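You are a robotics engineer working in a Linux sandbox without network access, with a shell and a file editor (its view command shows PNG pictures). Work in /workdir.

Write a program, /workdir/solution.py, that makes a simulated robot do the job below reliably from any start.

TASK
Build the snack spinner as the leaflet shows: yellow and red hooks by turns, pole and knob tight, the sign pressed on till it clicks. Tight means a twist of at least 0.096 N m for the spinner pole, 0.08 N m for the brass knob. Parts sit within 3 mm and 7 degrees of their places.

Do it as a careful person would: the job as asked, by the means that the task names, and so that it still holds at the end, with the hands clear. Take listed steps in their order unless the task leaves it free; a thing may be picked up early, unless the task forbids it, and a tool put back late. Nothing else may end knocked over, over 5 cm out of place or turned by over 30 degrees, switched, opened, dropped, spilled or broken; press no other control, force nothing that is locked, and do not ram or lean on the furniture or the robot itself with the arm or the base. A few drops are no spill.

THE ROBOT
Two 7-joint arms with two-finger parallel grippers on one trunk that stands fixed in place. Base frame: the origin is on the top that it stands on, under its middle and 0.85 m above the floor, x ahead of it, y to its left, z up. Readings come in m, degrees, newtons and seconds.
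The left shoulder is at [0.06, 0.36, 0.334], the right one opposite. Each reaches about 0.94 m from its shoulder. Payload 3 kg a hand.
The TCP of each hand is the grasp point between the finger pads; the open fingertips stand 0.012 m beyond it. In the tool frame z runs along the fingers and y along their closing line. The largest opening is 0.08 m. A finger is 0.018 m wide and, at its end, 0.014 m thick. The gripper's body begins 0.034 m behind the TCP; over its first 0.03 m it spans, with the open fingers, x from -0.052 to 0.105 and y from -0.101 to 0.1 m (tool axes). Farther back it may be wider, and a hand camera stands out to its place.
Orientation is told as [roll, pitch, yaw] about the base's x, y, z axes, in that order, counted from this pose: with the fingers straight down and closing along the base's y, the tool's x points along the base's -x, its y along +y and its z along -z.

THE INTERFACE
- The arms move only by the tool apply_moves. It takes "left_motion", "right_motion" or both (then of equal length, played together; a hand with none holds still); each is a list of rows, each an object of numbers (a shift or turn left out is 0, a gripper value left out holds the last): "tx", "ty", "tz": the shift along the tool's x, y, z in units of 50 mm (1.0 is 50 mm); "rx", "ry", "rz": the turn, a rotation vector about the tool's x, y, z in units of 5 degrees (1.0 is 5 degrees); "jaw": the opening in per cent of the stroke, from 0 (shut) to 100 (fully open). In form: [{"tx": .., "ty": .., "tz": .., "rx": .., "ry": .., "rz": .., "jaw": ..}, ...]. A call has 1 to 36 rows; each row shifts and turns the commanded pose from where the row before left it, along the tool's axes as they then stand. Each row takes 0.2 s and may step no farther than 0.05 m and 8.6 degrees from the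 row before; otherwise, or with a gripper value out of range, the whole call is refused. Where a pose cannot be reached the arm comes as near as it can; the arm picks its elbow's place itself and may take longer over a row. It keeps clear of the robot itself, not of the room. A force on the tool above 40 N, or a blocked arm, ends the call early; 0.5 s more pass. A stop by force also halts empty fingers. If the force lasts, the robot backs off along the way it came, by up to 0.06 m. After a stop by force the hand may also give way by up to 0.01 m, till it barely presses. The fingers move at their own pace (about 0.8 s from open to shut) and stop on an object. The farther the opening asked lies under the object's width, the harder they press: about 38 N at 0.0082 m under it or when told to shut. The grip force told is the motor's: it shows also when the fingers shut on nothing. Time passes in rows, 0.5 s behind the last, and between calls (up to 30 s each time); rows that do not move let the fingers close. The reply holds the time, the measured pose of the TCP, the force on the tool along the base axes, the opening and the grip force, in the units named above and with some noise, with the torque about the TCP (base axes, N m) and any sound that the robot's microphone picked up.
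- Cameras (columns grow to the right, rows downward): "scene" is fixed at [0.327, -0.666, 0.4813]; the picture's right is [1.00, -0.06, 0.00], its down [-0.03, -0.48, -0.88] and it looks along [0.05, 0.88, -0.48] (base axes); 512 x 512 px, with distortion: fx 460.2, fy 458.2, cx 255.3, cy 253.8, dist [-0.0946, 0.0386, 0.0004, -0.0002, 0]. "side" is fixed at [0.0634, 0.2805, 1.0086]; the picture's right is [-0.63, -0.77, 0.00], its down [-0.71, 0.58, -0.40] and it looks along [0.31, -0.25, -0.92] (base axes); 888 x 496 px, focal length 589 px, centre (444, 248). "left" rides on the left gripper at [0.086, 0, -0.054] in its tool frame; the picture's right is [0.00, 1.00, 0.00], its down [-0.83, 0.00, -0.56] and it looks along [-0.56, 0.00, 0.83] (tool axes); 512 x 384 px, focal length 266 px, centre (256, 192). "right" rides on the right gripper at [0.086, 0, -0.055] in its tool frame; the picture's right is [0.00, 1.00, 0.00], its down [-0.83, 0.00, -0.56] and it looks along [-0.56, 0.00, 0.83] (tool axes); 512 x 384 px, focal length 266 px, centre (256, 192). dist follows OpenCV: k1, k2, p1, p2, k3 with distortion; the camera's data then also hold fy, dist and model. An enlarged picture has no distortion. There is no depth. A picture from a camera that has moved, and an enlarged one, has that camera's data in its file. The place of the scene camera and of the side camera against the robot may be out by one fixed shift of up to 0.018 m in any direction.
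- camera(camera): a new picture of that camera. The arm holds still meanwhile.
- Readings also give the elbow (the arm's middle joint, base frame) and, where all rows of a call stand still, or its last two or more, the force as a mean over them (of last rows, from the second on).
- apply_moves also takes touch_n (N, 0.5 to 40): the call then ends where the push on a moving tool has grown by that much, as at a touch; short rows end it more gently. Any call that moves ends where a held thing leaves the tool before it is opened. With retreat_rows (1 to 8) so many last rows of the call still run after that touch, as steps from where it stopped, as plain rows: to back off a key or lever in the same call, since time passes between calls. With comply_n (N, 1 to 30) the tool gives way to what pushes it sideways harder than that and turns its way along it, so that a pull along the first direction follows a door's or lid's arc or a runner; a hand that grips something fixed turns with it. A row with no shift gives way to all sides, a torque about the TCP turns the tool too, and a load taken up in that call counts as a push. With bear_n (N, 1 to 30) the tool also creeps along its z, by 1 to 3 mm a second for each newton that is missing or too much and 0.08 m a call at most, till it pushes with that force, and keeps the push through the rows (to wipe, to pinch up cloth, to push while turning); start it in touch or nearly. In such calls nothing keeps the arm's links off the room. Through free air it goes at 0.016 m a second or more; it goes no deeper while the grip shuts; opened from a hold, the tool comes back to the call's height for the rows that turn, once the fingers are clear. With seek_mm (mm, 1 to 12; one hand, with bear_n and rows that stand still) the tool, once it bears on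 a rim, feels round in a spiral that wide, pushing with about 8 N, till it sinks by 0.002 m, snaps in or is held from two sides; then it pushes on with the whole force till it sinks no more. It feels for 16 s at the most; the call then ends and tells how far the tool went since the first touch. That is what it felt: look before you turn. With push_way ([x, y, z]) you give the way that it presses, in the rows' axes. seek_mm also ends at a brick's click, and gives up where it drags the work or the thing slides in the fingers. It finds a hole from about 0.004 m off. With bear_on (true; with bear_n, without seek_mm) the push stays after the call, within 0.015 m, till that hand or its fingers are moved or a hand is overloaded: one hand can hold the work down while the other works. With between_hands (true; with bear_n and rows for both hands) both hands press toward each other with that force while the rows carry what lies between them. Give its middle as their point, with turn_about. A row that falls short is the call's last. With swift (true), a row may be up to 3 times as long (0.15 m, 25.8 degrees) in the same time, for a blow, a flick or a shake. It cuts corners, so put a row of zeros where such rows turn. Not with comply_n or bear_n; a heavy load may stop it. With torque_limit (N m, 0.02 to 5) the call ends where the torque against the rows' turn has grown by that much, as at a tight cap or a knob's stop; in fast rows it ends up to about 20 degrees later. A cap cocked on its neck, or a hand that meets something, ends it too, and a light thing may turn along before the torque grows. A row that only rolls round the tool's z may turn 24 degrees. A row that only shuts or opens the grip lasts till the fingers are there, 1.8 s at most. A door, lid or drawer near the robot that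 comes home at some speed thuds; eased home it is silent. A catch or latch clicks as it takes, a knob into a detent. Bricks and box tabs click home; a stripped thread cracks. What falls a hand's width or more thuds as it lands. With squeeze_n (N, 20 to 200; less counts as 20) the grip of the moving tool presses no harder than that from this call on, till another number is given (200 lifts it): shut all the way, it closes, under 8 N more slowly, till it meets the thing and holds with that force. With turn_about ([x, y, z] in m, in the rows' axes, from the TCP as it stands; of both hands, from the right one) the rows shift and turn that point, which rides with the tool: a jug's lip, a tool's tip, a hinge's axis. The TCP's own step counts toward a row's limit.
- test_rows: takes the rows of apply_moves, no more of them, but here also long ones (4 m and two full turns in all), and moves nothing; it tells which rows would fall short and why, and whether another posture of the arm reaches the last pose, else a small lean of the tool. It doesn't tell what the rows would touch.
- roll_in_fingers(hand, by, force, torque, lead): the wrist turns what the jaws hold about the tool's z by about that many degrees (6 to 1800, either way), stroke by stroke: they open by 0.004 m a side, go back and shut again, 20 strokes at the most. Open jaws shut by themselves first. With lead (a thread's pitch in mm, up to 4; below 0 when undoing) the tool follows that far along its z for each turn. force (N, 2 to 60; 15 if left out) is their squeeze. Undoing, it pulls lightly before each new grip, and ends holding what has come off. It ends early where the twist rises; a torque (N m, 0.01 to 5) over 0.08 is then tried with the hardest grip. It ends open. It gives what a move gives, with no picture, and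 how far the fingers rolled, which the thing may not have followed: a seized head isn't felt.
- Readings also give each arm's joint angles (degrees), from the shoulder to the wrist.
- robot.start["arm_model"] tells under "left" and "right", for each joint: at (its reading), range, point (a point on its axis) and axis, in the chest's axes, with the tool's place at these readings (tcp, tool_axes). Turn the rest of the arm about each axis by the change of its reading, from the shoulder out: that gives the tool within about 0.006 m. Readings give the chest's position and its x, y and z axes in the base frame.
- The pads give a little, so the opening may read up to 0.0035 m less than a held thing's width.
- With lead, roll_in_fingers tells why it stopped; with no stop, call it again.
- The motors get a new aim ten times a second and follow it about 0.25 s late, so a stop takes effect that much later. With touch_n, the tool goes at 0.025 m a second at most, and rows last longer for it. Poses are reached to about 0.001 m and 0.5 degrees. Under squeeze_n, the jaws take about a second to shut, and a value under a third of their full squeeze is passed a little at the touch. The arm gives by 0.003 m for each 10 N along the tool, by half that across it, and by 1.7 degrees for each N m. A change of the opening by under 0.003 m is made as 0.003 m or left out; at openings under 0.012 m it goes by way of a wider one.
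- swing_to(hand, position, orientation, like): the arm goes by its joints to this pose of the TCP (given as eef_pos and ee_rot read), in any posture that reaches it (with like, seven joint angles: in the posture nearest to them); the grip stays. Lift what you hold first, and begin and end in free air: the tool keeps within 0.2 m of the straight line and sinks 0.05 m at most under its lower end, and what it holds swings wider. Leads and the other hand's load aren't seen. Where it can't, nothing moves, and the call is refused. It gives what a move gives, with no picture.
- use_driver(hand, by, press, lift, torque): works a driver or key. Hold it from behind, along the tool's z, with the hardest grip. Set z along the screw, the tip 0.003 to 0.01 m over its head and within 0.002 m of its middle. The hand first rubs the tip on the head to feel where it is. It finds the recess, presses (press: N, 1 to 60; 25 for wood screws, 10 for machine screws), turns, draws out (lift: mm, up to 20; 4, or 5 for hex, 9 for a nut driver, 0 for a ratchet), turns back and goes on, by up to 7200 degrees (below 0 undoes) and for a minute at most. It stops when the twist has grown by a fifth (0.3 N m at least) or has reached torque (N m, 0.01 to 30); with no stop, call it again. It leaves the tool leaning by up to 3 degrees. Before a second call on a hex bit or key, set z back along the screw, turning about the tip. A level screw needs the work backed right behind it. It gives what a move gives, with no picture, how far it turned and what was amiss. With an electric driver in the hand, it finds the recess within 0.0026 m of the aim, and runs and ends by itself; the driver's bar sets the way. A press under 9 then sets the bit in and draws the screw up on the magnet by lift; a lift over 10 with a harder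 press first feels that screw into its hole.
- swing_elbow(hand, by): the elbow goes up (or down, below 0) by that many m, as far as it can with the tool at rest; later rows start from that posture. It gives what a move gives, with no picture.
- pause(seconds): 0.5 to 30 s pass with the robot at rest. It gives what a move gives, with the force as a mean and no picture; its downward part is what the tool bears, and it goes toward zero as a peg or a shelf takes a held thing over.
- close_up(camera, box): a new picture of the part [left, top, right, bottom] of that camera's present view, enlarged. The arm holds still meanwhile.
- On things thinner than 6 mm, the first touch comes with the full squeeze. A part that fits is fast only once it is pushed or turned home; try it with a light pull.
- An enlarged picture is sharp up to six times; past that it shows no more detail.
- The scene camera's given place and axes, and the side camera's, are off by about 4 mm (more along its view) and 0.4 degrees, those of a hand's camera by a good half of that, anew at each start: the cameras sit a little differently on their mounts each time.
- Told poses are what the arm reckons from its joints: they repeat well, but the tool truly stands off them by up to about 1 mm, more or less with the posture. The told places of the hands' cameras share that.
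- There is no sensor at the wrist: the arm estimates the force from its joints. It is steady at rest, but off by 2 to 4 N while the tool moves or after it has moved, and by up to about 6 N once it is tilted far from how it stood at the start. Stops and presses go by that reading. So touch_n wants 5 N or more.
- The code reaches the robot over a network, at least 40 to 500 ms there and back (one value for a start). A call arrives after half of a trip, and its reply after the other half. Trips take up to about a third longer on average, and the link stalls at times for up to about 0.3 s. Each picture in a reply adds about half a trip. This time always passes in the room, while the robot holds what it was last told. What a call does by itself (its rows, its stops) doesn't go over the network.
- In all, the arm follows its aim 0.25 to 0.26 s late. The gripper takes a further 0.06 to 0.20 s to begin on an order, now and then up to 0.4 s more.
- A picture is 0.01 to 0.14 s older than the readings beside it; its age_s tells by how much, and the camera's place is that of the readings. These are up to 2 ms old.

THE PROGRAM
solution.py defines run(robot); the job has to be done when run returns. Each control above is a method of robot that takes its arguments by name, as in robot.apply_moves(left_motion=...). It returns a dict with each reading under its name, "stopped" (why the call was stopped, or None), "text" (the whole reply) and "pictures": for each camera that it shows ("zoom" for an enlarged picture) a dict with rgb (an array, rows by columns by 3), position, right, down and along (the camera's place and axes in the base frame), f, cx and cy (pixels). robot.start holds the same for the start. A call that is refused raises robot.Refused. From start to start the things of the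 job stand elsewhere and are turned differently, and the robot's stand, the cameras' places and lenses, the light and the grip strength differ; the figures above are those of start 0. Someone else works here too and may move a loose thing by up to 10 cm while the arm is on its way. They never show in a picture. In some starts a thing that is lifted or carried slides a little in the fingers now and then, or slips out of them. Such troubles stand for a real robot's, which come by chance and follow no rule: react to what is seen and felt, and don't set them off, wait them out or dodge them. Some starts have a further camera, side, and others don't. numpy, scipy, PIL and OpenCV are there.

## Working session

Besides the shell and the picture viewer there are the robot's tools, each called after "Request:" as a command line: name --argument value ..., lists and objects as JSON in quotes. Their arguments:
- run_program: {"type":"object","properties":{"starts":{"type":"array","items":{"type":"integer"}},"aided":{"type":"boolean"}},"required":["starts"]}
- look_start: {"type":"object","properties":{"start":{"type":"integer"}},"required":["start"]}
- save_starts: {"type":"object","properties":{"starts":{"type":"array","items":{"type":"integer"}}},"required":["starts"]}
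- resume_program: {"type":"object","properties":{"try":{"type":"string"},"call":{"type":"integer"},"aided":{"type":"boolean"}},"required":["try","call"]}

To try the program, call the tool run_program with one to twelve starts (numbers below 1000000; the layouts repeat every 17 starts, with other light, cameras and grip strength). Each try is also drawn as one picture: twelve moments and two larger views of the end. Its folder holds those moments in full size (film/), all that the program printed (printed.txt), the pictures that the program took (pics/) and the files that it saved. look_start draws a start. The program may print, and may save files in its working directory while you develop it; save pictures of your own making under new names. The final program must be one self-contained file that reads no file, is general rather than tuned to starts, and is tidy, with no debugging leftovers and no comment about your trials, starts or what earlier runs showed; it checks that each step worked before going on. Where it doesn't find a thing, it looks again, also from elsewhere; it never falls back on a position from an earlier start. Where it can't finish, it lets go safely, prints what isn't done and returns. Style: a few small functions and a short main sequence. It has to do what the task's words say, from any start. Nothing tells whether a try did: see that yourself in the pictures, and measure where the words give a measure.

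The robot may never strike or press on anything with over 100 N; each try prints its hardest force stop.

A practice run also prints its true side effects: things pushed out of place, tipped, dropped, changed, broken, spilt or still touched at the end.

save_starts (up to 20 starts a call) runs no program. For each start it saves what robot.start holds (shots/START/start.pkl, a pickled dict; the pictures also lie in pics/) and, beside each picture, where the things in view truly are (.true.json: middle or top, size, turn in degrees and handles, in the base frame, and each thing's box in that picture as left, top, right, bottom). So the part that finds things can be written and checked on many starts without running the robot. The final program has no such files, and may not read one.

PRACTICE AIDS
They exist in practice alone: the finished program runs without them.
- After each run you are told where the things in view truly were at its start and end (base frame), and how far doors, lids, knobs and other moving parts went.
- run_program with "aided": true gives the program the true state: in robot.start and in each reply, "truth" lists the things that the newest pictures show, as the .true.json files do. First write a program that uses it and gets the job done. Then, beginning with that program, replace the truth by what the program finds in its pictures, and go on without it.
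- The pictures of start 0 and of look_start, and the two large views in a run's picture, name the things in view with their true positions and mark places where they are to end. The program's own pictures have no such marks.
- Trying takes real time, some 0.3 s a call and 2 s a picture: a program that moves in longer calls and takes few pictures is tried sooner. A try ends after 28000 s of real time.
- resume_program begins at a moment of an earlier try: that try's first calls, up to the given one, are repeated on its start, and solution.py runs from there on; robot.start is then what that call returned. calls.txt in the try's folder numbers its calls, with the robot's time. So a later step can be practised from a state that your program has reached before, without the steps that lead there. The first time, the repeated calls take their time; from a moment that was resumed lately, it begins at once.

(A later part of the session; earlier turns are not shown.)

```bash
cd /workdir && cat fin/4.py
```

```text
# ---------------------------------------------------------------- handling

GIVE = 0.0003  # how far the arm gives for each newton
OPEN_BY, BARELY_OPEN = 0.014, 0.006  # how much wider than a part the fingers open: as a rule, and where it is cramped
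BOARD_WEIGHT = 3.2  # in N: the least that the hand feels when the hooks' board comes up with a hook
TIGHT, TWIST_NOISE = 0.096, 0.06  # in N m: the twist that does for both threads, and the scatter of one reading
STROKE = turn(Z, [-30, -60, -90, -120])  # the turn that the wrist needs room for when it screws
# Offsets at which to feel for a hole, along and across the camera's view.
FEEL_ROUND = sorted(grid((0.0026, 0.0013, 0), 0.0013)[:, :2, 3], key=lambda p: norm(p * [1, 2.1]))
# Ways to hold a part out to the other hand.
MEETINGS = [shift(0.4, 0, 0.42) @ turn(Z, yaw) @ turn(X, tilt) @ turn(Z, spin)
            for tilt in (0, 45, 90) for yaw in (COARSE if tilt else [0]) for spin in COARSE]


def fingers_round(part, leeway=OPEN_BY):
    return finger_balls(part.width) + finger_balls(part.width + leeway)


def way_down(cell, part, seat):
    """Places for the part over its seat: well clear of the spinner, just clear of it, near the rim, and home."""
    clear = cell.spinner().shape.high[Z] - seat[Z, 3] - part.shape.low[Z] + 0.012
    return [shift(z=z) for z in (clear + 0.03, clear, part.depth + 0.008, 0)]


def seat_cost(cell, arm, part, hold, seats):
    """How hard it is for that arm to set the part, held so, on one of the seats."""
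    stops = way_down(cell, part, seats[0])
    ways = [[cell.foot.pose @ seat @ T @ hold for T in stops] for seat in seats]
    return least_cost(choose(arm, ways, 0, fingers_round(part), cell.obstacles([part]), alone=True, enough=1))


def grip_options(cell, part, holds, seats=(), then=(), leeway=OPEN_BY):
    """Ways to take the part, make these moves with it and set it on one of the seats: (cost, arm, hold, posture)."""
    moving = [part] + (cell.hooks_on(part.base) if len(then) and part in cell.hooks else [])
    at, solids, options = likely_pose(cell, part), cell.obstacles(moving), []
    for arm, (hold, cost) in itertools.product([arm for arm in cell.arms if not arm.held], holds):
        spun = part.spins @ hold
        ways = [[above(at @ T, 0.05), at @ T] + [at @ move @ T for move in then] for T in spun]
        costs = cost + 6 * abs((at @ spun)[:, Z, Y]) + 0.5 * (arm.name == "left")
        found = choose(arm, ways, costs, fingers_round(part, leeway), solids, alone=True, enough=1)
        seating = seat_cost(cell, arm, part, hold, seats) if found and seats else 0
        options += [(taking + seating, arm, spun[i], q) for taking, i, q in found[:3] if seating < 50]
    return sorted(options, key=lambda option: option[0])


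def varied(part, holds):
    """These grips and those a few degrees and millimetres off them."""
    spins = turn(Z, [-5, 0, 5] if part.is_round else [0])
    return [(spin @ hold @ turn(Y, tilt) @ shift(x), cost + 200 * abs(x))
            for hold, cost in holds for spin in spins for tilt in (-5, 0, 5) for x in (-0.004, 0, 0.004)]


def hover(cell, part, holds, seats, then):
    """Bring a hand over the part, in the best way for what is planned with it."""
    for tried, leeway in (holds, OPEN_BY), (varied(part, holds), BARELY_OPEN):
        for _, arm, hold, q in grip_options(cell, part, tried, seats, then, leeway)[:6]:
            arm.other.park()
            arm.jaws(part.width + leeway)
            if arm.swing(q):
                return arm, hold
    raise Trouble(f"no hand can take the {part.name}")


def reach_for(cell, part, holds, seats=(), then=()):
    """Put the open fingers of a hand round the part, looking again on the way in case it has been moved."""
    for _ in range(3):
        planned = part.pose = likely_pose(cell, part)
        arm, hold = hover(cell, part, holds, seats, then)
        middle, radius = part.shape.extent(planned)
        from_above = arm.picture(middle, max(radius, 0.05))
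        look_closely(cell, part, [from_above], 0.01)
        if not differ(planned, part.pose, 0.005, 6):
            break
    arm.settle(above(part.pose @ hold, 0.025))
    from_near = arm.picture((part.pose @ hold @ shift(z=0.008))[:3, 3], part.width / 2 + 0.022)
    look_closely(cell, part, [from_above, from_near], 0.002)
    if arm.feel(part.pose @ hold) > 0.002:
        raise Trouble(f"something is in the way at the {part.name}")
    return arm, hold


def let_go(arm):
    arm.held = None
    arm.jaws(min(arm.width, 0.06) + OPEN_BY)
    arm.move(above(arm.tool, 0.05))


def take(cell, part, seats=()):
    """Pick the part up, drawing it slowly off its peg or out of its hole."""
    arm, hold = reach_for(cell, part, part.holds, seats)
    if abs(arm.jaws(0) - part.width) > 0.003:
        arm.jaws(part.width + OPEN_BY)
        raise Trouble(f"the fingers missed the {part.name}")
    if part.base is cell.hook_board:  # a hook that is wedged askew in its hole would lift the board
        part.place = part.place @ turn(Z, np.clip(-heading(part.place[:3, X]), -4, 4))
        arm.move(part.pose @ hold)
    arm.held, arm.grip, arm.source = part, inv(hold), part.pose
    arm.move(above(arm.tool, 0.02), 0.005)
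    if part.base is cell.hook_board and arm.weigh() > BOARD_WEIGHT:
        arm.move(part.pose @ hold, 0.005)
        let_go(arm)
        raise Trouble(f"the {part.name} sticks in its board")
    part.base = part.place = None
    arm.move(above(arm.tool, 0.03))
    return arm


def hand_over(cell, part):
    """Pick up a part that has fallen over, and pass it to the other hand, which takes it the right way up."""
    giver = cell.holder(part) or take(cell, part)
    taker, (width, holds), back = giver.other, part.grasps[0], shift(z=-0.05)
    measure_grip(giver)
    costs = [least_cost(choose(taker, [[T @ holds[0][0] @ back, T @ holds[0][0]]], alone=True)) for T in MEETINGS]
    giver.go([[T @ inv(giver.grip), T @ inv(giver.grip) @ back] for T in MEETINGS], costs)
    measure_grip(giver)
    at, solids = giver.tool @ giver.grip, cell.obstacles() + placed(giver.tool, hand_solids(part.width))
    holds, costs = zip(*[(spin @ hold @ shift(z=-0.001), cost) for hold, cost in holds for spin in part.spins])
    taker.jaws(width * MM + OPEN_BY)
    hold = holds[taker.go([[at @ hold @ back, at @ hold] for hold in holds], costs, solids=solids)]
    taker.settle(at @ hold @ shift(z=-0.025))
    if taker.feel(at @ hold) > 0.003 or abs(taker.jaws(0) - width * MM) > 0.003:
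        taker.jaws(width * MM + OPEN_BY)
        taker.move(taker.tool @ back)
        raise Trouble(f"the {taker.name} hand does not get hold of the {part.name}")
    taker.held, taker.grip, taker.source = part, inv(hold), above(shift(*giver.source[:3, 3]), 0.01)
    giver.held = None
    giver.jaws(part.width + OPEN_BY)
    part.fallen = False
    giver.move(giver.tool @ back)
    giver.park()


def peeping_places(cell, arm, seat):
    """Two places for the held part, high and low, from which the camera sees past it to the seat."""
    def seen(aside):
        edges = spinner.shape.outline(spinner.pose, arm.view_from(spinner.pose @ seat @ aside @ inv(arm.grip)))
        return np.exp(-norm(edges[:, :3] - above(seat, arm.held.depth)[:3, 3], axis=1) / 0.03).sum()

    spinner, across = cell.spinner(), np.cross(arm.grip[Y, :3], (0, 0, 1))
    return [max((shift(*across * s) @ T for s in np.arange(-0.075, 0.08, 0.025)), key=seen)
            for T in way_down(cell, arm.held, seat)[:2]]


def line_up(cell, arm, seats, then):
    """Bring the held part just over one of the seats, looking at both on the way; tell which seat it is."""
    def tool(T):
        return cell.foot.pose @ T @ inv(arm.grip)

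    part, views = arm.held, []
    down = way_down(cell, part, seats[0])
    plans = [(seat, first + down[1:]) for first in (peeping_places(cell, arm, seats[0]), down[:2]) for seat in seats]
    ways = [[tool(seat @ T) for T in [*stops, *then]] for seat, stops in plans]
    seat, stops = plans[arm.go(ways, np.repeat([0, 5], len(seats)), fingers=fingers_round(part))]
    for k, T in enumerate(stops[:4]):
        if k in (0, 3):
            measure_grip(arm)
        arm.move(tool(seat @ T))
        views.append(arm.picture(above(cell.foot.pose @ seat, part.depth)[:3, 3], 0.04))
        if k in (1, 3):
            locate_spinner(cell, views)
    if differ(arm.tool, tool(seat @ stops[3]), 0.003, 1.5):
        arm.move(tool(seat @ stops[3]))
    return seat


def lower(arm, seat):
    """Steer the held part down until it meets something; tell how high over the seat that is."""
    free, depth = arm.push, arm.held.depth
    while True:
        x, y, height = (arm.tool @ arm.grip - seat)[:3, 3]
        if arm.push - free > 7 or height < -0.005:
            break
        steer = -0.8 * (height > depth - 0.001)
        arm.move(shift(steer * x, steer * y, -0.003 if 0.004 < height < depth - 0.004 else -0.0015) @ arm.tool)
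    arm.move(above(arm.tool, (arm.push - free) * GIVE))
    return height


def bring(cell, part, seats, then=()):
    """Set the part on one of the seats, which are given in the foot's frame. The fingers stay shut on it."""
    arm = cell.holder(part) or take(cell, part, seats)
    seat = line_up(cell, arm, seats, then)
    across = arm.tool[:3, Y] * [1, 1, 0]
    for a, b in FEEL_ROUND:
        aim = shift(*a * np.cross(across, (0, 0, 1)) + b * across) @ cell.foot.pose @ seat
        if part.depth < 0.006:  # too shallow to judge by sight, so feel first how high the rim is
            aim = above(aim, lower(arm, shift(*0.005 * across) @ aim) - part.depth)
            arm.move(above(arm.tool, 0.007))
        if lower(arm, aim) < max(0.55 * part.depth, part.depth - 0.01):
            arm.held, part.base, part.place = None, cell.foot, seat.copy()
            return arm
        arm.move(above(arm.tool, 0.005))
        measure_grip(arm)
    raise Trouble(f"the {part.name} does not go on to the spinner")


def stroke(arm, part, hold, degrees, lead, squeeze, **options):
    """Turn the part by that much, open the fingers and turn back; tell the twist that was on them."""
    arm.settle(shift(*(part.pose @ hold)[:3, 3]) @ turn(Z, heading(-arm.tool[:3, X])) @ DOWN)
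    arm.jaws(0, squeeze)
    arm.roll(degrees, lead, **options)
    loaded = arm.read("torque")[Z]
    arm.jaws(part.width + 0.008)
    twist = loaded - arm.read("torque")[Z]
    arm.roll(-degrees)
    return twist


def screw(cell, arm, part, hold, lead, level, squeeze):
    """Run the part down its thread to that level, then tighten it until the fingers slip on it with enough twist.

    The last strokes are short and press on the part, so that the foot neither turns nor wanders.
    """
    while part.place[Z, 3] > level + lead / 20:
        stroke(arm, part, hold, 120, lead, 20)
        part.place[Z, 3] -= lead / 3
    part.place[Z, 3], twists = level, []
    for k in range(30):
        twists.append(stroke(arm, part, hold, 24, lead, squeeze + 2 * max(0, k - 6), bear_n=12))
        if any(np.mean(twists[-n:]) > TIGHT + 2.5 * TWIST_NOISE / n ** 0.5 for n in range(4, k + 2)):
            let_go(arm)
            part.place = shift(z=level)
            return check_seat(cell, arm, part)
    raise Trouble(f"the {part.name} does not get tight")


def guide(cell, hooks, moves):
    """Straddle one of the hooks with the fingers and lead it, with what it sits in, through these moves."""
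    def then(hook):
        return inv(hook.pose) @ moves[[len(moves) // 2, -1]] @ hook.pose

    hook = min(hooks, key=lambda hook: least_cost(grip_options(cell, hook, hook.holds, then=then(hook))))
    place = hook.place
    arm, _ = reach_for(cell, hook, hook.holds, then=then(hook))
    arm.jaws(hook.width + 0.004)
    arm.follow(moves @ arm.tool)
    hook.base.pose, hook.place = moves[-1] @ hook.base.pose, place
    let_go(arm)


# ---------------------------------------------------------------- the leaflet's steps

def seats_at(height, yaws=ALL_ROUND):
    """Seats on the spinner's axis, that many mm over the table."""
    return list(turn(Z, yaws) @ shift(z=height * MM))


def put_on(cell, part, seats):
    arm = bring(cell, part, seats)
    let_go(arm)
    check_seat(cell, arm, part)


def fit_pole(cell, pole):
    """Set the pole on the foot's stud, let its thread take before letting go, and screw it tight."""
    lead = 0.0015
    if pole.base:
        arm, _ = reach_for(cell, pole, pole.holds, then=STROKE)
    else:
        arm = bring(cell, pole, seats_at(26.5), STROKE)
        hold = inv(pole.pose) @ arm.tool
        arm.follow([pole.pose @ turn(Z, -a) @ shift(z=-a / 360 * lead) @ hold for a in range(8, 121, 8)])
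        arm.jaws(pole.width + 0.008)
        arm.roll(-120)
        pole.place[Z, 3] -= lead / 3
    screw(cell, arm, pole, pole.holds[0][0], lead, level=0.022, squeeze=60)


def fit_knob(cell, knob):
    """Set the knob on the pole's tip, take it again from above, and screw it tight."""
    if not knob.base:
        let_go(bring(cell, knob, seats_at(210)))
    holds = grips(2, [0])
    arm, _ = reach_for(cell, knob, holds, then=STROKE)
    screw(cell, arm, knob, holds[0][0], lead=0.001, level=0.204, squeeze=20)


def slide_board(cell, hook):
    """Where a hook of this colour is too near the robot or the leaflet for a hand, slide their board a little."""
    board, racked = cell.hook_board, cell.hooks_on(cell.hook_board)
    home, costs = board.pose, {}
    for cm in sorted((cm for cm in range(-6, 7) if cm == 0 or -2 <= cell.slid + cm <= 4.5), key=abs):
        board.pose = shift(cm / 100) @ home
        picks = [min(least_cost(grip_options(cell, twin, twin.holds)), 99 if twin is hook else 15)
                 for twin in racked if twin.name == hook.name]
        costs[cm] = max(picks) + (2 + 0.4 * abs(cm) + 5 * (cell.slid + cm > 3.5) if cm else 0)
        if costs[0] < 6:
            break
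    board.pose, cm = home, min(costs, key=costs.get)
    if cm:
        slack = 0.008 * np.sign(cm)  # of the hook in its hole and between the fingers
        guide(cell, racked, np.array(between(np.eye(4), shift(cm / 100 + slack), 10)))
        cell.slid += cm + 0.5 * np.sign(cm)
        find_hooks(cell)


def free_holes(cell, hook):
    """The seats in the hub that keep the colours by turns. A hook droops a little in its hole."""
    hung = {round(heading((inv(cell.hub.place) @ other.place)[:3, 3]) / 60) % 6: other.name
            for other in cell.hooks_on(cell.foot) if other is not hook}
    return [cell.hub.place @ turn(Z, 60 * k) @ shift(0.019, 0, 0.022) @ turn(Y, 1.5) for k in range(6)
            if k not in hung and all((k - j) % 2 == (name != hook.name) for j, name in hung.items())]


def turn_hub(cell, hook, seats):
    """Turn the hub, by a hook that hangs on it, until one of the seats is where a hand can put this hook in."""
    home, arm, costs = cell.foot.pose, cell.holder(hook), {}
    for degrees in range(-180, 181, 30):
        cell.foot.pose = home @ turn(Z, degrees)
        if arm:
            cost = seat_cost(cell, arm, hook, inv(arm.grip), seats)
        else:
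            cost = least_cost(grip_options(cell, hook, hook.holds, seats))
        costs[degrees] = cost + 0.01 * abs(degrees) + 1.2 * (degrees != 0)
    cell.foot.pose, degrees = home, min(costs, key=costs.get)
    while degrees:
        step = np.clip(degrees, -60, 60)
        moves = cell.foot.pose @ turn(Z, np.linspace(0, step, 13)[1:]) @ inv(cell.foot.pose)
        guide(cell, cell.hooks_on(cell.foot), moves)
        degrees -= step


def hang(cell, hook):
    seats = free_holes(cell, hook)
    if hook.base is cell.hook_board:
        slide_board(cell, hook)
    if hook.base is not cell.foot and cell.hooks_on(cell.foot):
        turn_hub(cell, hook, seats)
    put_on(cell, hook, seats)


def press_sign(cell, sign):
    """Set the sign on the knob, in line with a pair of hooks, and press harder and harder till it clicks."""
    cell.sounds = []
    arm = bring(cell, sign, seats_at(233.5, heading(cell.hub.place[:3, X]) + np.arange(0, 360, 60)))
    for force in (10, 15, 20, 25, 30):
        if "snap" not in cell.sounds:
            arm.rows([{}] * 5, bear_n=force)
    let_go(arm)
    if "snap" not in cell.sounds:
        raise Trouble("the sign did not click")
    check_seat(cell, arm, sign)


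# ---------------------------------------------------------------- the job

def clear_hands(cell):
    for arm in cell.arms:
        if arm.tool[Z, 3] < 0.33:
            if arm.held:
                arm.move(above(arm.tool, 0.05))
            else:
                let_go(arm)


def recover(cell):
    """Get the hands clear and, if anything has been lost from sight, look round again."""
    clear_hands(cell)
    if any(part.place is None and not cell.holder(part) for part in cell.parts):
        cell.unseen = [OVER_TABLE]
        if cell.foot.pose is None:
            arm = survey(cell, [cell.foot])
            locate_spinner(cell, [arm.picture(above(cell.foot.pose, 0.12)[:3, 3], 0.14)], yaw=180, reach=0.004)
        find_parts(cell)
        find_hooks(cell)
        cell.unseen = []


def persist(cell, step, part, *details):
    """Carry out a step, and try again where it goes wrong."""
    for attempt in range(5):
        try:
            if attempt:
                recover(cell)
            if part.fallen:
                hand_over(cell, part)
            return step(cell, part, *details)
        except (Trouble, cell.robot.Refused) as trouble:
            print(f"Trouble at the {part.name}: {trouble}.")
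    raise Trouble(f"the {part.name} could not be fitted")


def put_back(cell, arm):
    """Set the held part down where it was taken."""
    place, cell.unseen = arm.source @ inv(arm.grip), []
    arm.go([[above(place, 0.05)]])
    arm.feel(above(place, -0.002))
    let_go(arm)


def withdraw(cell):
    """End with both hands empty and clear of the work."""
    try:
        clear_hands(cell)
        for arm in sorted(cell.arms, key=lambda arm: arm.held is not None):
            if arm.held:
                put_back(cell, arm)
            arm.park()
    except (Trouble, cell.robot.Refused) as trouble:
        print(f"The hands are not clear: {trouble}.")


def run(robot):
    cell = Cell(robot)
    steps = [(fit_pole, cell.pole), (put_on, cell.ring, seats_at(172)), (put_on, cell.hub, seats_at(180)),
             (fit_knob, cell.knob), *[(hang, hook) for hook in cell.hooks], (press_sign, cell.sign)]
    try:
        look_round(cell)
        while steps:
            persist(cell, *steps[0])
            steps.pop(0)
        print("The spinner is built.")
    except (Trouble, robot.Refused) as trouble:
        print(f"Stopped: {trouble}. Not done: {', '.join(step[1].name for step in steps)}.")
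    finally:
        withdraw(cell)
```

```bash
cd /workdir && cat fin/2.py
```

```text
# ---------------------------------------------------------------- the arms

DOWN = turn(Y, 180)  # the tool with its fingers straight down
CAMERA = shift(0.086, 0, -0.0545) @ turn(Y, -34.15) @ turn(Z, 90)  # in the tool frame
UPPER_ARM, FOREARM, WRIST = np.array([[0.0825, 0, 0.316], [-0.0825, 0, 0.384], [-0.088, 0, 0.207]])
PARKED = np.array([0, -60, 0, 125, 0, 85, -45.0])  # a posture that is out of the other arm's way
LOW_THINGS = box((0, 1), (-1, 1), (0, 0.035))  # whatever may lie on the table

# Balls that wrap each link, with some room to spare.
COLUMN_BALLS = [(0, 0, z, 0.094) for z in np.linspace(-0.33, -0.05, 8)] + [(0, 0.06, 0, 0.08), (0, -0.06, 0, 0.08)]
UPPER_BALLS = [(0, 0, 0.08, 0.08), (0, 0, 0.16, 0.075), (0.03, 0, 0.24, 0.075),
               (0.0825, 0.05, 0.316, 0.075), (0.0825, -0.05, 0.316, 0.075)]
FORE_BALLS = [(-0.07, 0, 0.07, 0.075), (-0.0825, 0, 0.14, 0.075), (-0.0825, 0, 0.22, 0.085), (-0.0825, 0, 0.3, 0.085)]
BULGE_BALLS = [(0, -0.08, -0.08, 0.04)]
WRIST_BALLS = [(0, 0.04, 0, 0.065), (0, -0.04, 0, 0.065), (-0.088, 0, -0.03, 0.06)]
HAND_BALLS = [*[(0, y, z, 0.026) for y in np.linspace(-0.082, 0.082, 9) for z in (-0.055, -0.083)],
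              (-0.039, 0, -0.06, 0.022), (-0.039, 0, -0.08, 0.022), (0.09, 0, -0.071, 0.026), (0.055, 0, -0.085, 0.015),
              (0, 0, -0.14, 0.052), (0, 0, -0.18, 0.052), (0, 0, -0.22, 0.052),
              (0.05, 0.05, -0.125, 0.03), (0.05, -0.05, -0.125, 0.03)]

# The edges of a finger that its hand's camera sees, as ranges of x, y and z in millimetres from the pad's middle.
FINGER_EDGES = [((8.79, 8.79), (9.47, 9.47), (-5, 8)), ((8.79, 8.79), (14.35, 14.35), (-5, 8)),
                ((8.79, 8.79), (3, 7), (-5.6, -5.6)), ((-8.79, -8.79), (1.5, 6), (-5.6, -5.6)),
                ((-7, 7), (8.35, 8.35), (-5.6, -5.6))]
OPEN_FINGERS = Shape([], [bar(xs, np.sort(side * np.add(ys, 40)), zs)
                          for xs, ys, zs in FINGER_EDGES for side in (-1, 1)])


def finger_balls(opening):
    finger = [(x, y, 0.009, 0.003) for x in (-0.006, 0.006) for y in (0.003, 0.011)]
    finger += [(0, 0.007, 0, 0.01), (0, 0.016, -0.02, 0.014)]
    return [(x, side * (opening / 2 + y), z, radius) for side in (-1, 1) for x, y, z, radius in finger]


def hand_solids(opening):
    """The fingers and the palm, as far as they may hide things from a camera."""
    solids = [box((-0.021, 0.021), (-0.102, 0.102), (-0.1, -0.034))]
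    for side in turn(Z, [0, 180]) @ shift(y=opening / 2):
        solids += [box((-0.0095, 0.0095), (0, 0.0145), (-0.007, 0.0125), side),
                   box((-0.011, 0.011), (0.006, 0.027), (-0.035, -0.006), side)]
    return solids


class Linkage:
    """The kinematics of an arm. A posture q is its seven joint angles; most methods also take a stack of them."""

    def __init__(self, model, chest):
        self.base = shift(*np.add(model["point"][0], chest))
        self.sense = np.sign(model["axis"][0][Z])  # of the joints that roll; the two arms are mirrored
        self.low, self.high = np.array(model["range"], float).T
        self.middle = (self.low + self.high) / 2

    def links(self, q):
        """Poses of the upper arm, the forearm, the wrist and the tool."""
        a, b, c, d, e, f, g = np.moveaxis(q, -1, 0)
        upper = self.base @ turn(Z, self.sense * a) @ turn(Y, b) @ turn(Z, self.sense * c)
        fore = upper @ shift(*UPPER_ARM) @ turn(Y, d)
        wrist = fore @ shift(*FOREARM) @ turn(Z, self.sense * e) @ turn(Y, f)
        return upper, fore, wrist, wrist @ shift(*WRIST) @ turn(Z, self.sense * g)

    def postures(self, tool):
        """All postures that put the tool there, one for every few degrees of the last joint."""
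        q7 = np.tile(np.arange(self.low[6], self.high[6], 8), 2)
        wrist = inv(self.base) @ tool @ turn(Z, -self.sense * q7) @ shift(*-WRIST)
        span, a, b = wrist[:, :3, 3], norm(UPPER_ARM), norm(FOREARM)
        with np.errstate(invalid="ignore"):
            bend = np.arccos(((span ** 2).sum(1) - a * a - b * b) / (2 * a * b))
            q4 = np.degrees(bend + np.arccos(UPPER_ARM @ FOREARM / (a * b)))
            in_fore = turn(Y, -q4)[:, :3, :3] @ UPPER_ARM + FOREARM
            in_wrist = np.einsum("nij,ni->nj", wrist[:, :3, :3], span)
            q5 = np.degrees(np.arcsin(-in_wrist[:, Y] / in_fore[:, X]))
        q5[len(q5) // 2:] = 180 - q5[len(q5) // 2:]
        q6 = np.degrees(np.arctan2(in_fore[:, X] * np.cos(np.radians(q5)), in_fore[:, Z])
                        - np.arctan2(in_wrist[:, X], in_wrist[:, Z]))
        upper = wrist @ turn(Y, -q6) @ turn(Z, -q5) @ turn(Y, -q4)
        q1, q3 = heading([upper[:, X, Z], upper[:, Y, Z]]), heading([-upper[:, Z, X], upper[:, Z, Y]])
        q2 = np.degrees(np.arccos(np.clip(upper[:, Z, Z], -1, 1)))
        q = np.c_[self.sense * q1, q2, self.sense * q3, q4, self.sense * q5, q6, q7]
        q = np.r_[q, q * [1, -1, 1, 1, 1, 1, 1] + [180, 0, 180, 0, 0, 0, 0]]
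        q = (q - self.middle + 180) % 360 - 180 + self.middle
        return q[self.slack(q) > 4]

    def slack(self, q):
        """Degrees left to the nearest joint limit."""
        return np.minimum(q - self.low, self.high - q).min(-1)

    def strain(self, q):
        """A cost that is low for an open posture with the elbow up."""
        elbow = self.links(q)[1][..., Z, 3]
        twisted = (((q - self.middle)[..., ::2] / (200, 150, 120, 300)) ** 2).sum(-1)
        return 3 * (0.66 - elbow) + 0.6 * np.maximum(0, 1 - self.slack(q) / 20) + twisted

    def balls(self, q, fingers):
        """The balls round each link, from the column to the hand."""
        upper, fore, wrist, tool = self.links(q)
        frames = self.base @ turn(Z, self.sense * q[..., 0]), upper, fore, wrist @ turn(Y, -q[..., 5]), wrist, tool
        wraps = COLUMN_BALLS, UPPER_BALLS, FORE_BALLS, BULGE_BALLS, WRIST_BALLS, HAND_BALLS + fingers
        return list(map(moved_balls, frames, wraps))


def clearance(arm, q, fingers, solids, alone=False):
    """How far these postures keep from each solid, from the arm itself and from the other arm (alone: its column)."""
    column, upper, fore, bulge, wrist, hand = arm.balls(q, fingers)
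    moving = np.concatenate([upper, fore, bulge, wrist, hand], -2)
    other = arm.other.balls(arm.other.joints, finger_balls(arm.other.width))
    gaps = [ball_gap(hand, np.concatenate([column, upper], -2)) - 0.01, ball_gap(hand, fore[..., :3, :]) + 0.02,
            ball_gap(wrist, column) + 0.01, ball_gap(bulge, column) - 0.012,
            ball_gap(moving, other[0] if alone else np.concatenate(other)) - 0.01]
    return np.concatenate([gaps_to(moving, solids), np.stack(gaps, -1)], -1)


def hand_cost(way, fingers, solids):
    """How narrow a way is for the hand. A way is a list of tool poses with short straight moves between them."""
    steps = np.array(way[:1] + [T for a, b in itertools.pairwise(way) for T in between(a, b, 3)])
    hand_gaps, finger_gaps = (gaps_to(moved_balls(steps, balls), solids).min(0) for balls in (HAND_BALLS, fingers))
    return crowding(hand_gaps - 0.003, 0.03) + crowding(finger_gaps, 0.008)


def best_posture(arm, way, solids, alone):
    """The cost for the arm of following a way, and the posture to begin it in."""
    q = arm.postures(way[0])
    if len(q) == 0:
        return 99, None
    first = q = q[np.argsort(arm.strain(q))[:14]]
    cost = np.zeros(len(q))
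    for k, tool in enumerate(way):
        if k:
            ahead = np.r_[arm.postures(tool), [q[0] + 360]]
            apart = abs(ahead[None] - q[:, None]).max(-1)
            q, cost = ahead[apart.argmin(1)], cost + 99 * (apart.min(1) > 40)
        cost = np.maximum(cost, arm.strain(q) + crowding(clearance(arm, q, [], solids, alone), 0.03))
    cost += norm(first - arm.joints, axis=1) / 600
    return cost.min(), first[cost.argmin()]


def choose(arm, ways, costs=0, fingers=None, solids=None, alone=False, enough=3):
    """The ways that the arm can follow, best first, each as (cost, index, first posture)."""
    fingers, solids = fingers or arm.fingers, solids or arm.cell.obstacles()
    costs, found = np.add(costs, [hand_cost(way, fingers, solids) for way in ways]), []
    for i in np.argsort(costs, kind="stable"):
        if costs[i] > 50 or (len(found) >= enough and costs[i] + 1 > found[enough - 1][0]):
            break
        cost, q = best_posture(arm, ways[i], solids, alone)
        if costs[i] + cost < 50:
            found = sorted(found + [(costs[i] + cost, i, q)])
    return found


def least_cost(options):
    return options[0][0] if options else 99


def shortened(path, free):
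    """The path with its needless corners cut, in hops of moderate length."""
    hops, a = [], 0
    while a < len(path) - 1:
        b = next(b for b in range(len(path) - 1, a, -1) if b == a + 1 or free(path[a], path[b]))
        hops.extend(np.linspace(path[a], path[b], int(abs(path[b] - path[a])[:6].max() / 50) + 2)[1:])
        a = b
    return hops


def route(arm, goal):
    """Postures that lead to the goal through free air, found by growing a random tree from each end; or None."""
    def free(a, b):
        q = np.linspace(a, b, int(abs(b - a).max() / 2.5) + 2)
        near_ends = end_gaps - 0.002 + 0.0004 * norm(q[:, None] - ends, axis=-1)[..., None]
        return (clearance(arm, q, fingers, solids) > np.minimum(margin, near_ends.min(1))).all()

    fingers, solids = arm.fingers, arm.cell.obstacles() + placed(arm.other.tool, arm.other.load) + [LOW_THINGS]
    ends, margin = np.array([arm.joints, goal]), 0.025
    end_gaps, trees = clearance(arm, ends, fingers, solids), [[[q]] for q in ends]
    if free(*ends):
        return shortened(ends, free)
    for k in range(1200):
        margin = max(0.01, 0.025 - k / 20000)
        mine, theirs = trees[k % 2], trees[1 - k % 2]
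        aim = ends[0] + RANDOM.random() * (goal - ends[0]) + RANDOM.normal(0, 15 + k / 20, 7)
        aim = np.clip(aim, arm.low + 6, arm.high - 6)
        branch = min(mine, key=lambda b: norm(b[-1] - aim))
        aim = branch[-1] + (aim - branch[-1]) * min(1, RANDOM.uniform(10, 60) / norm(aim - branch[-1]))
        if free(branch[-1], aim):
            mine.append(branch + [aim])
            meet = min(theirs, key=lambda b: norm(b[-1] - aim))
            if free(aim, meet[-1]):
                return shortened((mine[-1] + meet[::-1])[::-1 if k % 2 else 1], free)
    return None


class Arm(Linkage):
    """One arm: its readings, its moves and its camera."""

    def __init__(self, cell, name):
        super().__init__(cell.readings["arm_model"][name], cell.readings["chest position"])
        self.cell, self.robot, self.name = cell, cell.robot, name
        self.first_picture, self.camera_error = cell.readings["pictures"][name], np.eye(4)
        self.held, self.grip, self.source = None, None, None  # the part carried, its pose in the hand, where it lay
        self.shunned = []  # postures in which the arm got blocked

    def read(self, key):
        return np.array(self.cell.readings[f"{self.name}_{key}"], float)

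    @property
    def joints(self):
        return self.read("joint angles")

    @property
    def tool(self):
        roll, pitch, yaw = self.read("ee_rot")
        return shift(*self.read("eef_pos")) @ turn(Z, yaw) @ turn(Y, pitch) @ turn(X, roll) @ DOWN

    @property
    def width(self):
        return float(self.read("width"))

    @property
    def push(self):
        """The upward force on the tool."""
        return self.read("ft_force")[Z]

    @property
    def load(self):
        return placed(self.grip, self.held.shape.solids) if self.held else []

    @property
    def fingers(self):
        """Balls that wrap the fingers and what they carry."""
        return finger_balls(self.width) + balls_around(self.load)

    @property
    def other(self):
        return next(arm for arm in self.cell.arms if arm is not self)

    def strain(self, q):
        return super().strain(q) + sum(3 * np.exp(-(norm(q - blocked, axis=-1) / 50) ** 2) for blocked in self.shunned)

    def call(self, control, **arguments):
        """Use one of the robot's controls and take in its reply; tell why it stopped early, if it did."""
        reply = getattr(self.robot, control)(**arguments)
        self.cell.readings.update(reply)
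        self.cell.sounds += re.findall(r"heard: *(\w+)", reply["text"])
        if "blocked" in str(reply["stopped"]):
            self.shunned.append(self.joints)
        if self.held and (self.width < 0.003 or "left the tool" in str(reply["stopped"])):
            lost, self.held = self.held, None
            lost.base, lost.place, lost.dropped = None, None, True
            raise Trouble(f"the {lost.name} slipped out of the fingers")
        return reply["stopped"]

    def rows(self, rows, **options):
        return self.call("apply_moves", **{f"{self.name}_motion": rows}, **options)

    def unhindered(self, stopped):
        if stopped:
            raise Trouble(f"the {self.name} arm was stopped: {stopped}")

    def jaws(self, opening, squeeze=200):
        self.rows([{"jaw": float(np.clip(opening / 0.08 * 100, 0, 100))}], squeeze_n=squeeze)
        return self.width

    def follow(self, poses, **options):
        """Go through these poses, a row for each."""
        steps = [inv(a) @ b for a, b in itertools.pairwise([self.tool, *poses])]
        rows = [np.r_[T[:3, 3] / 0.05, np.degrees(rotvec_of(T)) / 5].tolist() for T in steps]
        return self.rows([dict(zip(("tx", "ty", "tz", "rx", "ry", "rz"), row)) for row in rows], **options)

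    def move(self, tool, step=0.01, **options):
        """Go straight to a pose, by rows of at most that step."""
        change = inv(self.tool) @ tool
        count = min(36, int(max(norm(change[:3, 3]) / step, norm(rotvec_of(change)) / 0.12)) + 1)
        return self.follow(between(self.tool, tool, count), **options)

    def settle(self, tool):
        """Go to a pose in free air and take out what the arm falls short by."""
        for _ in range(4):
            if differ(self.tool, tool, 0.0004, 0.29):
                self.unhindered(self.move(tool))

    def feel(self, tool):
        """Go slowly to a pose, but stop at a touch; tell how far the tool is short of it."""
        for _ in range(4):
            before = self.tool
            if not self.move(tool, 0.003, touch_n=6) or norm((self.tool - before)[:3, 3]) < 0.0015:
                break
        return norm((tool - self.tool)[:3, 3])

    def roll(self, degrees, lead=0.0, **options):
        """Turn about the tool's z, following a thread of that lead."""
        count = int(abs(degrees) / 40) + 6
        row = {"rz": degrees / count / 5, "tz": degrees / count / 360 * lead / 0.05}
        self.unhindered(self.rows([row] * count, **options))

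    def weigh(self):
        """The weight that hangs on the tool, as a mean at rest."""
        self.rows([{}] * 4)
        return -self.push

    def hop(self, q, halvings=2):
        """Go to a nearby posture by the joints or, where the robot declines that, by rows; tell if it is reached."""
        T = self.links(q)[3]
        angles = Rotation.from_matrix((T @ DOWN)[:3, :3]).as_euler("xyz", degrees=True)
        try:
            self.unhindered(self.call("swing_to", hand=self.name, position=T[:3, 3].tolist(),
                                      orientation=angles.tolist(), like=q.tolist()))
        except self.robot.Refused:
            if halvings and abs(q - self.joints).max() > 25:
                return self.hop((q + self.joints) / 2, halvings - 1) and self.hop(q, halvings - 1)
            self.unhindered(self.follow(self.links(np.linspace(self.joints, q, 25)[1:])[3]))
        return abs(self.joints - q).max() < 20 and norm((self.tool - T)[:3, 3]) < 0.01

    def swing(self, goal):
        """Go to a posture through free air; tell whether the arm got there."""
        for _ in range(3):
            path = route(self, goal)
            if path is None:
                return False
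            if all(self.hop(q) for q in path):
                return True
        return False

    def go(self, ways, costs=0, **limits):
        """Swing to the beginning of the best of these ways and tell which it was."""
        for _, i, q in choose(self, ways, costs, **limits)[:4]:
            if self.swing(q):
                return i
        raise Trouble(f"the {self.name} arm finds no way to where it is needed")

    def park(self):
        if abs(self.joints - PARKED).max() > 10:
            self.swing(PARKED)

    def view_from(self, tool):
        """What the hand's camera would take in with the tool at that pose."""
        screens = placed(tool, hand_solids(self.width) + self.load)
        return View(self.first_picture, tool @ CAMERA @ self.camera_error, screens)

    def picture(self, point=None, radius=None, load_screens=True):
        """A picture from the hand's camera; with a point, enlarged so that it just shows that radius round it."""
        if point is None:
            reply = self.robot.camera(camera=self.name)
        else:
            whole = self.view_from(self.tool)
            share = whole.f * radius / carry(inv(whole.eye), [point])[0, Z] / (whole.size[1] / 2)
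            size = whole.size * np.clip(share, 1 / 6, 1)
            corner = np.clip(whole.project(point) - size / 2, 0, whole.size - size).astype(int)
            reply = self.robot.close_up(camera=self.name, box=[int(v) for v in (*corner, *(corner + size))])
        picture = next(iter(reply["pictures"].values()))
        screens = [solid for arm in self.cell.arms
                   for solid in placed(arm.tool, hand_solids(arm.width) + (arm.load if load_screens else []))]
        return View(picture, told_eye(picture) @ self.camera_error, screens)

    def calibrate(self):
        """Find how the camera sits on its mount, from the edges of the open fingers; tell whether they show."""
        self.camera_error, tool, shape = np.eye(4), self.tool, OPEN_FINGERS
        views = [self.picture(point, 0.018) for point in carry(tool, [(0.005, 0.047, 0), (0.005, -0.047, 0)])]
        views = [View(view.picture, view.eye, []) for view in views]
        poses = tool @ CAMERA @ grid((0.007, 0.007, 0.01), (0.001, 0.001, 0.002)) @ inv(CAMERA)
        seeds = likeliest(poses, support(shape, tool, views, poses, 4), 6, [shape.low, shape.high], 0.001)
        found = [fit(shape, T, views, (0.004, 0.004, 0.004, 0.2, 0.2, 0.2), prior=tool) for T in seeds]
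        T, quality = max(found, key=lambda f: f[1])
        self.camera_error = inv(views[0].eye) @ tool @ inv(T) @ views[0].eye
        return quality > 0.5
```

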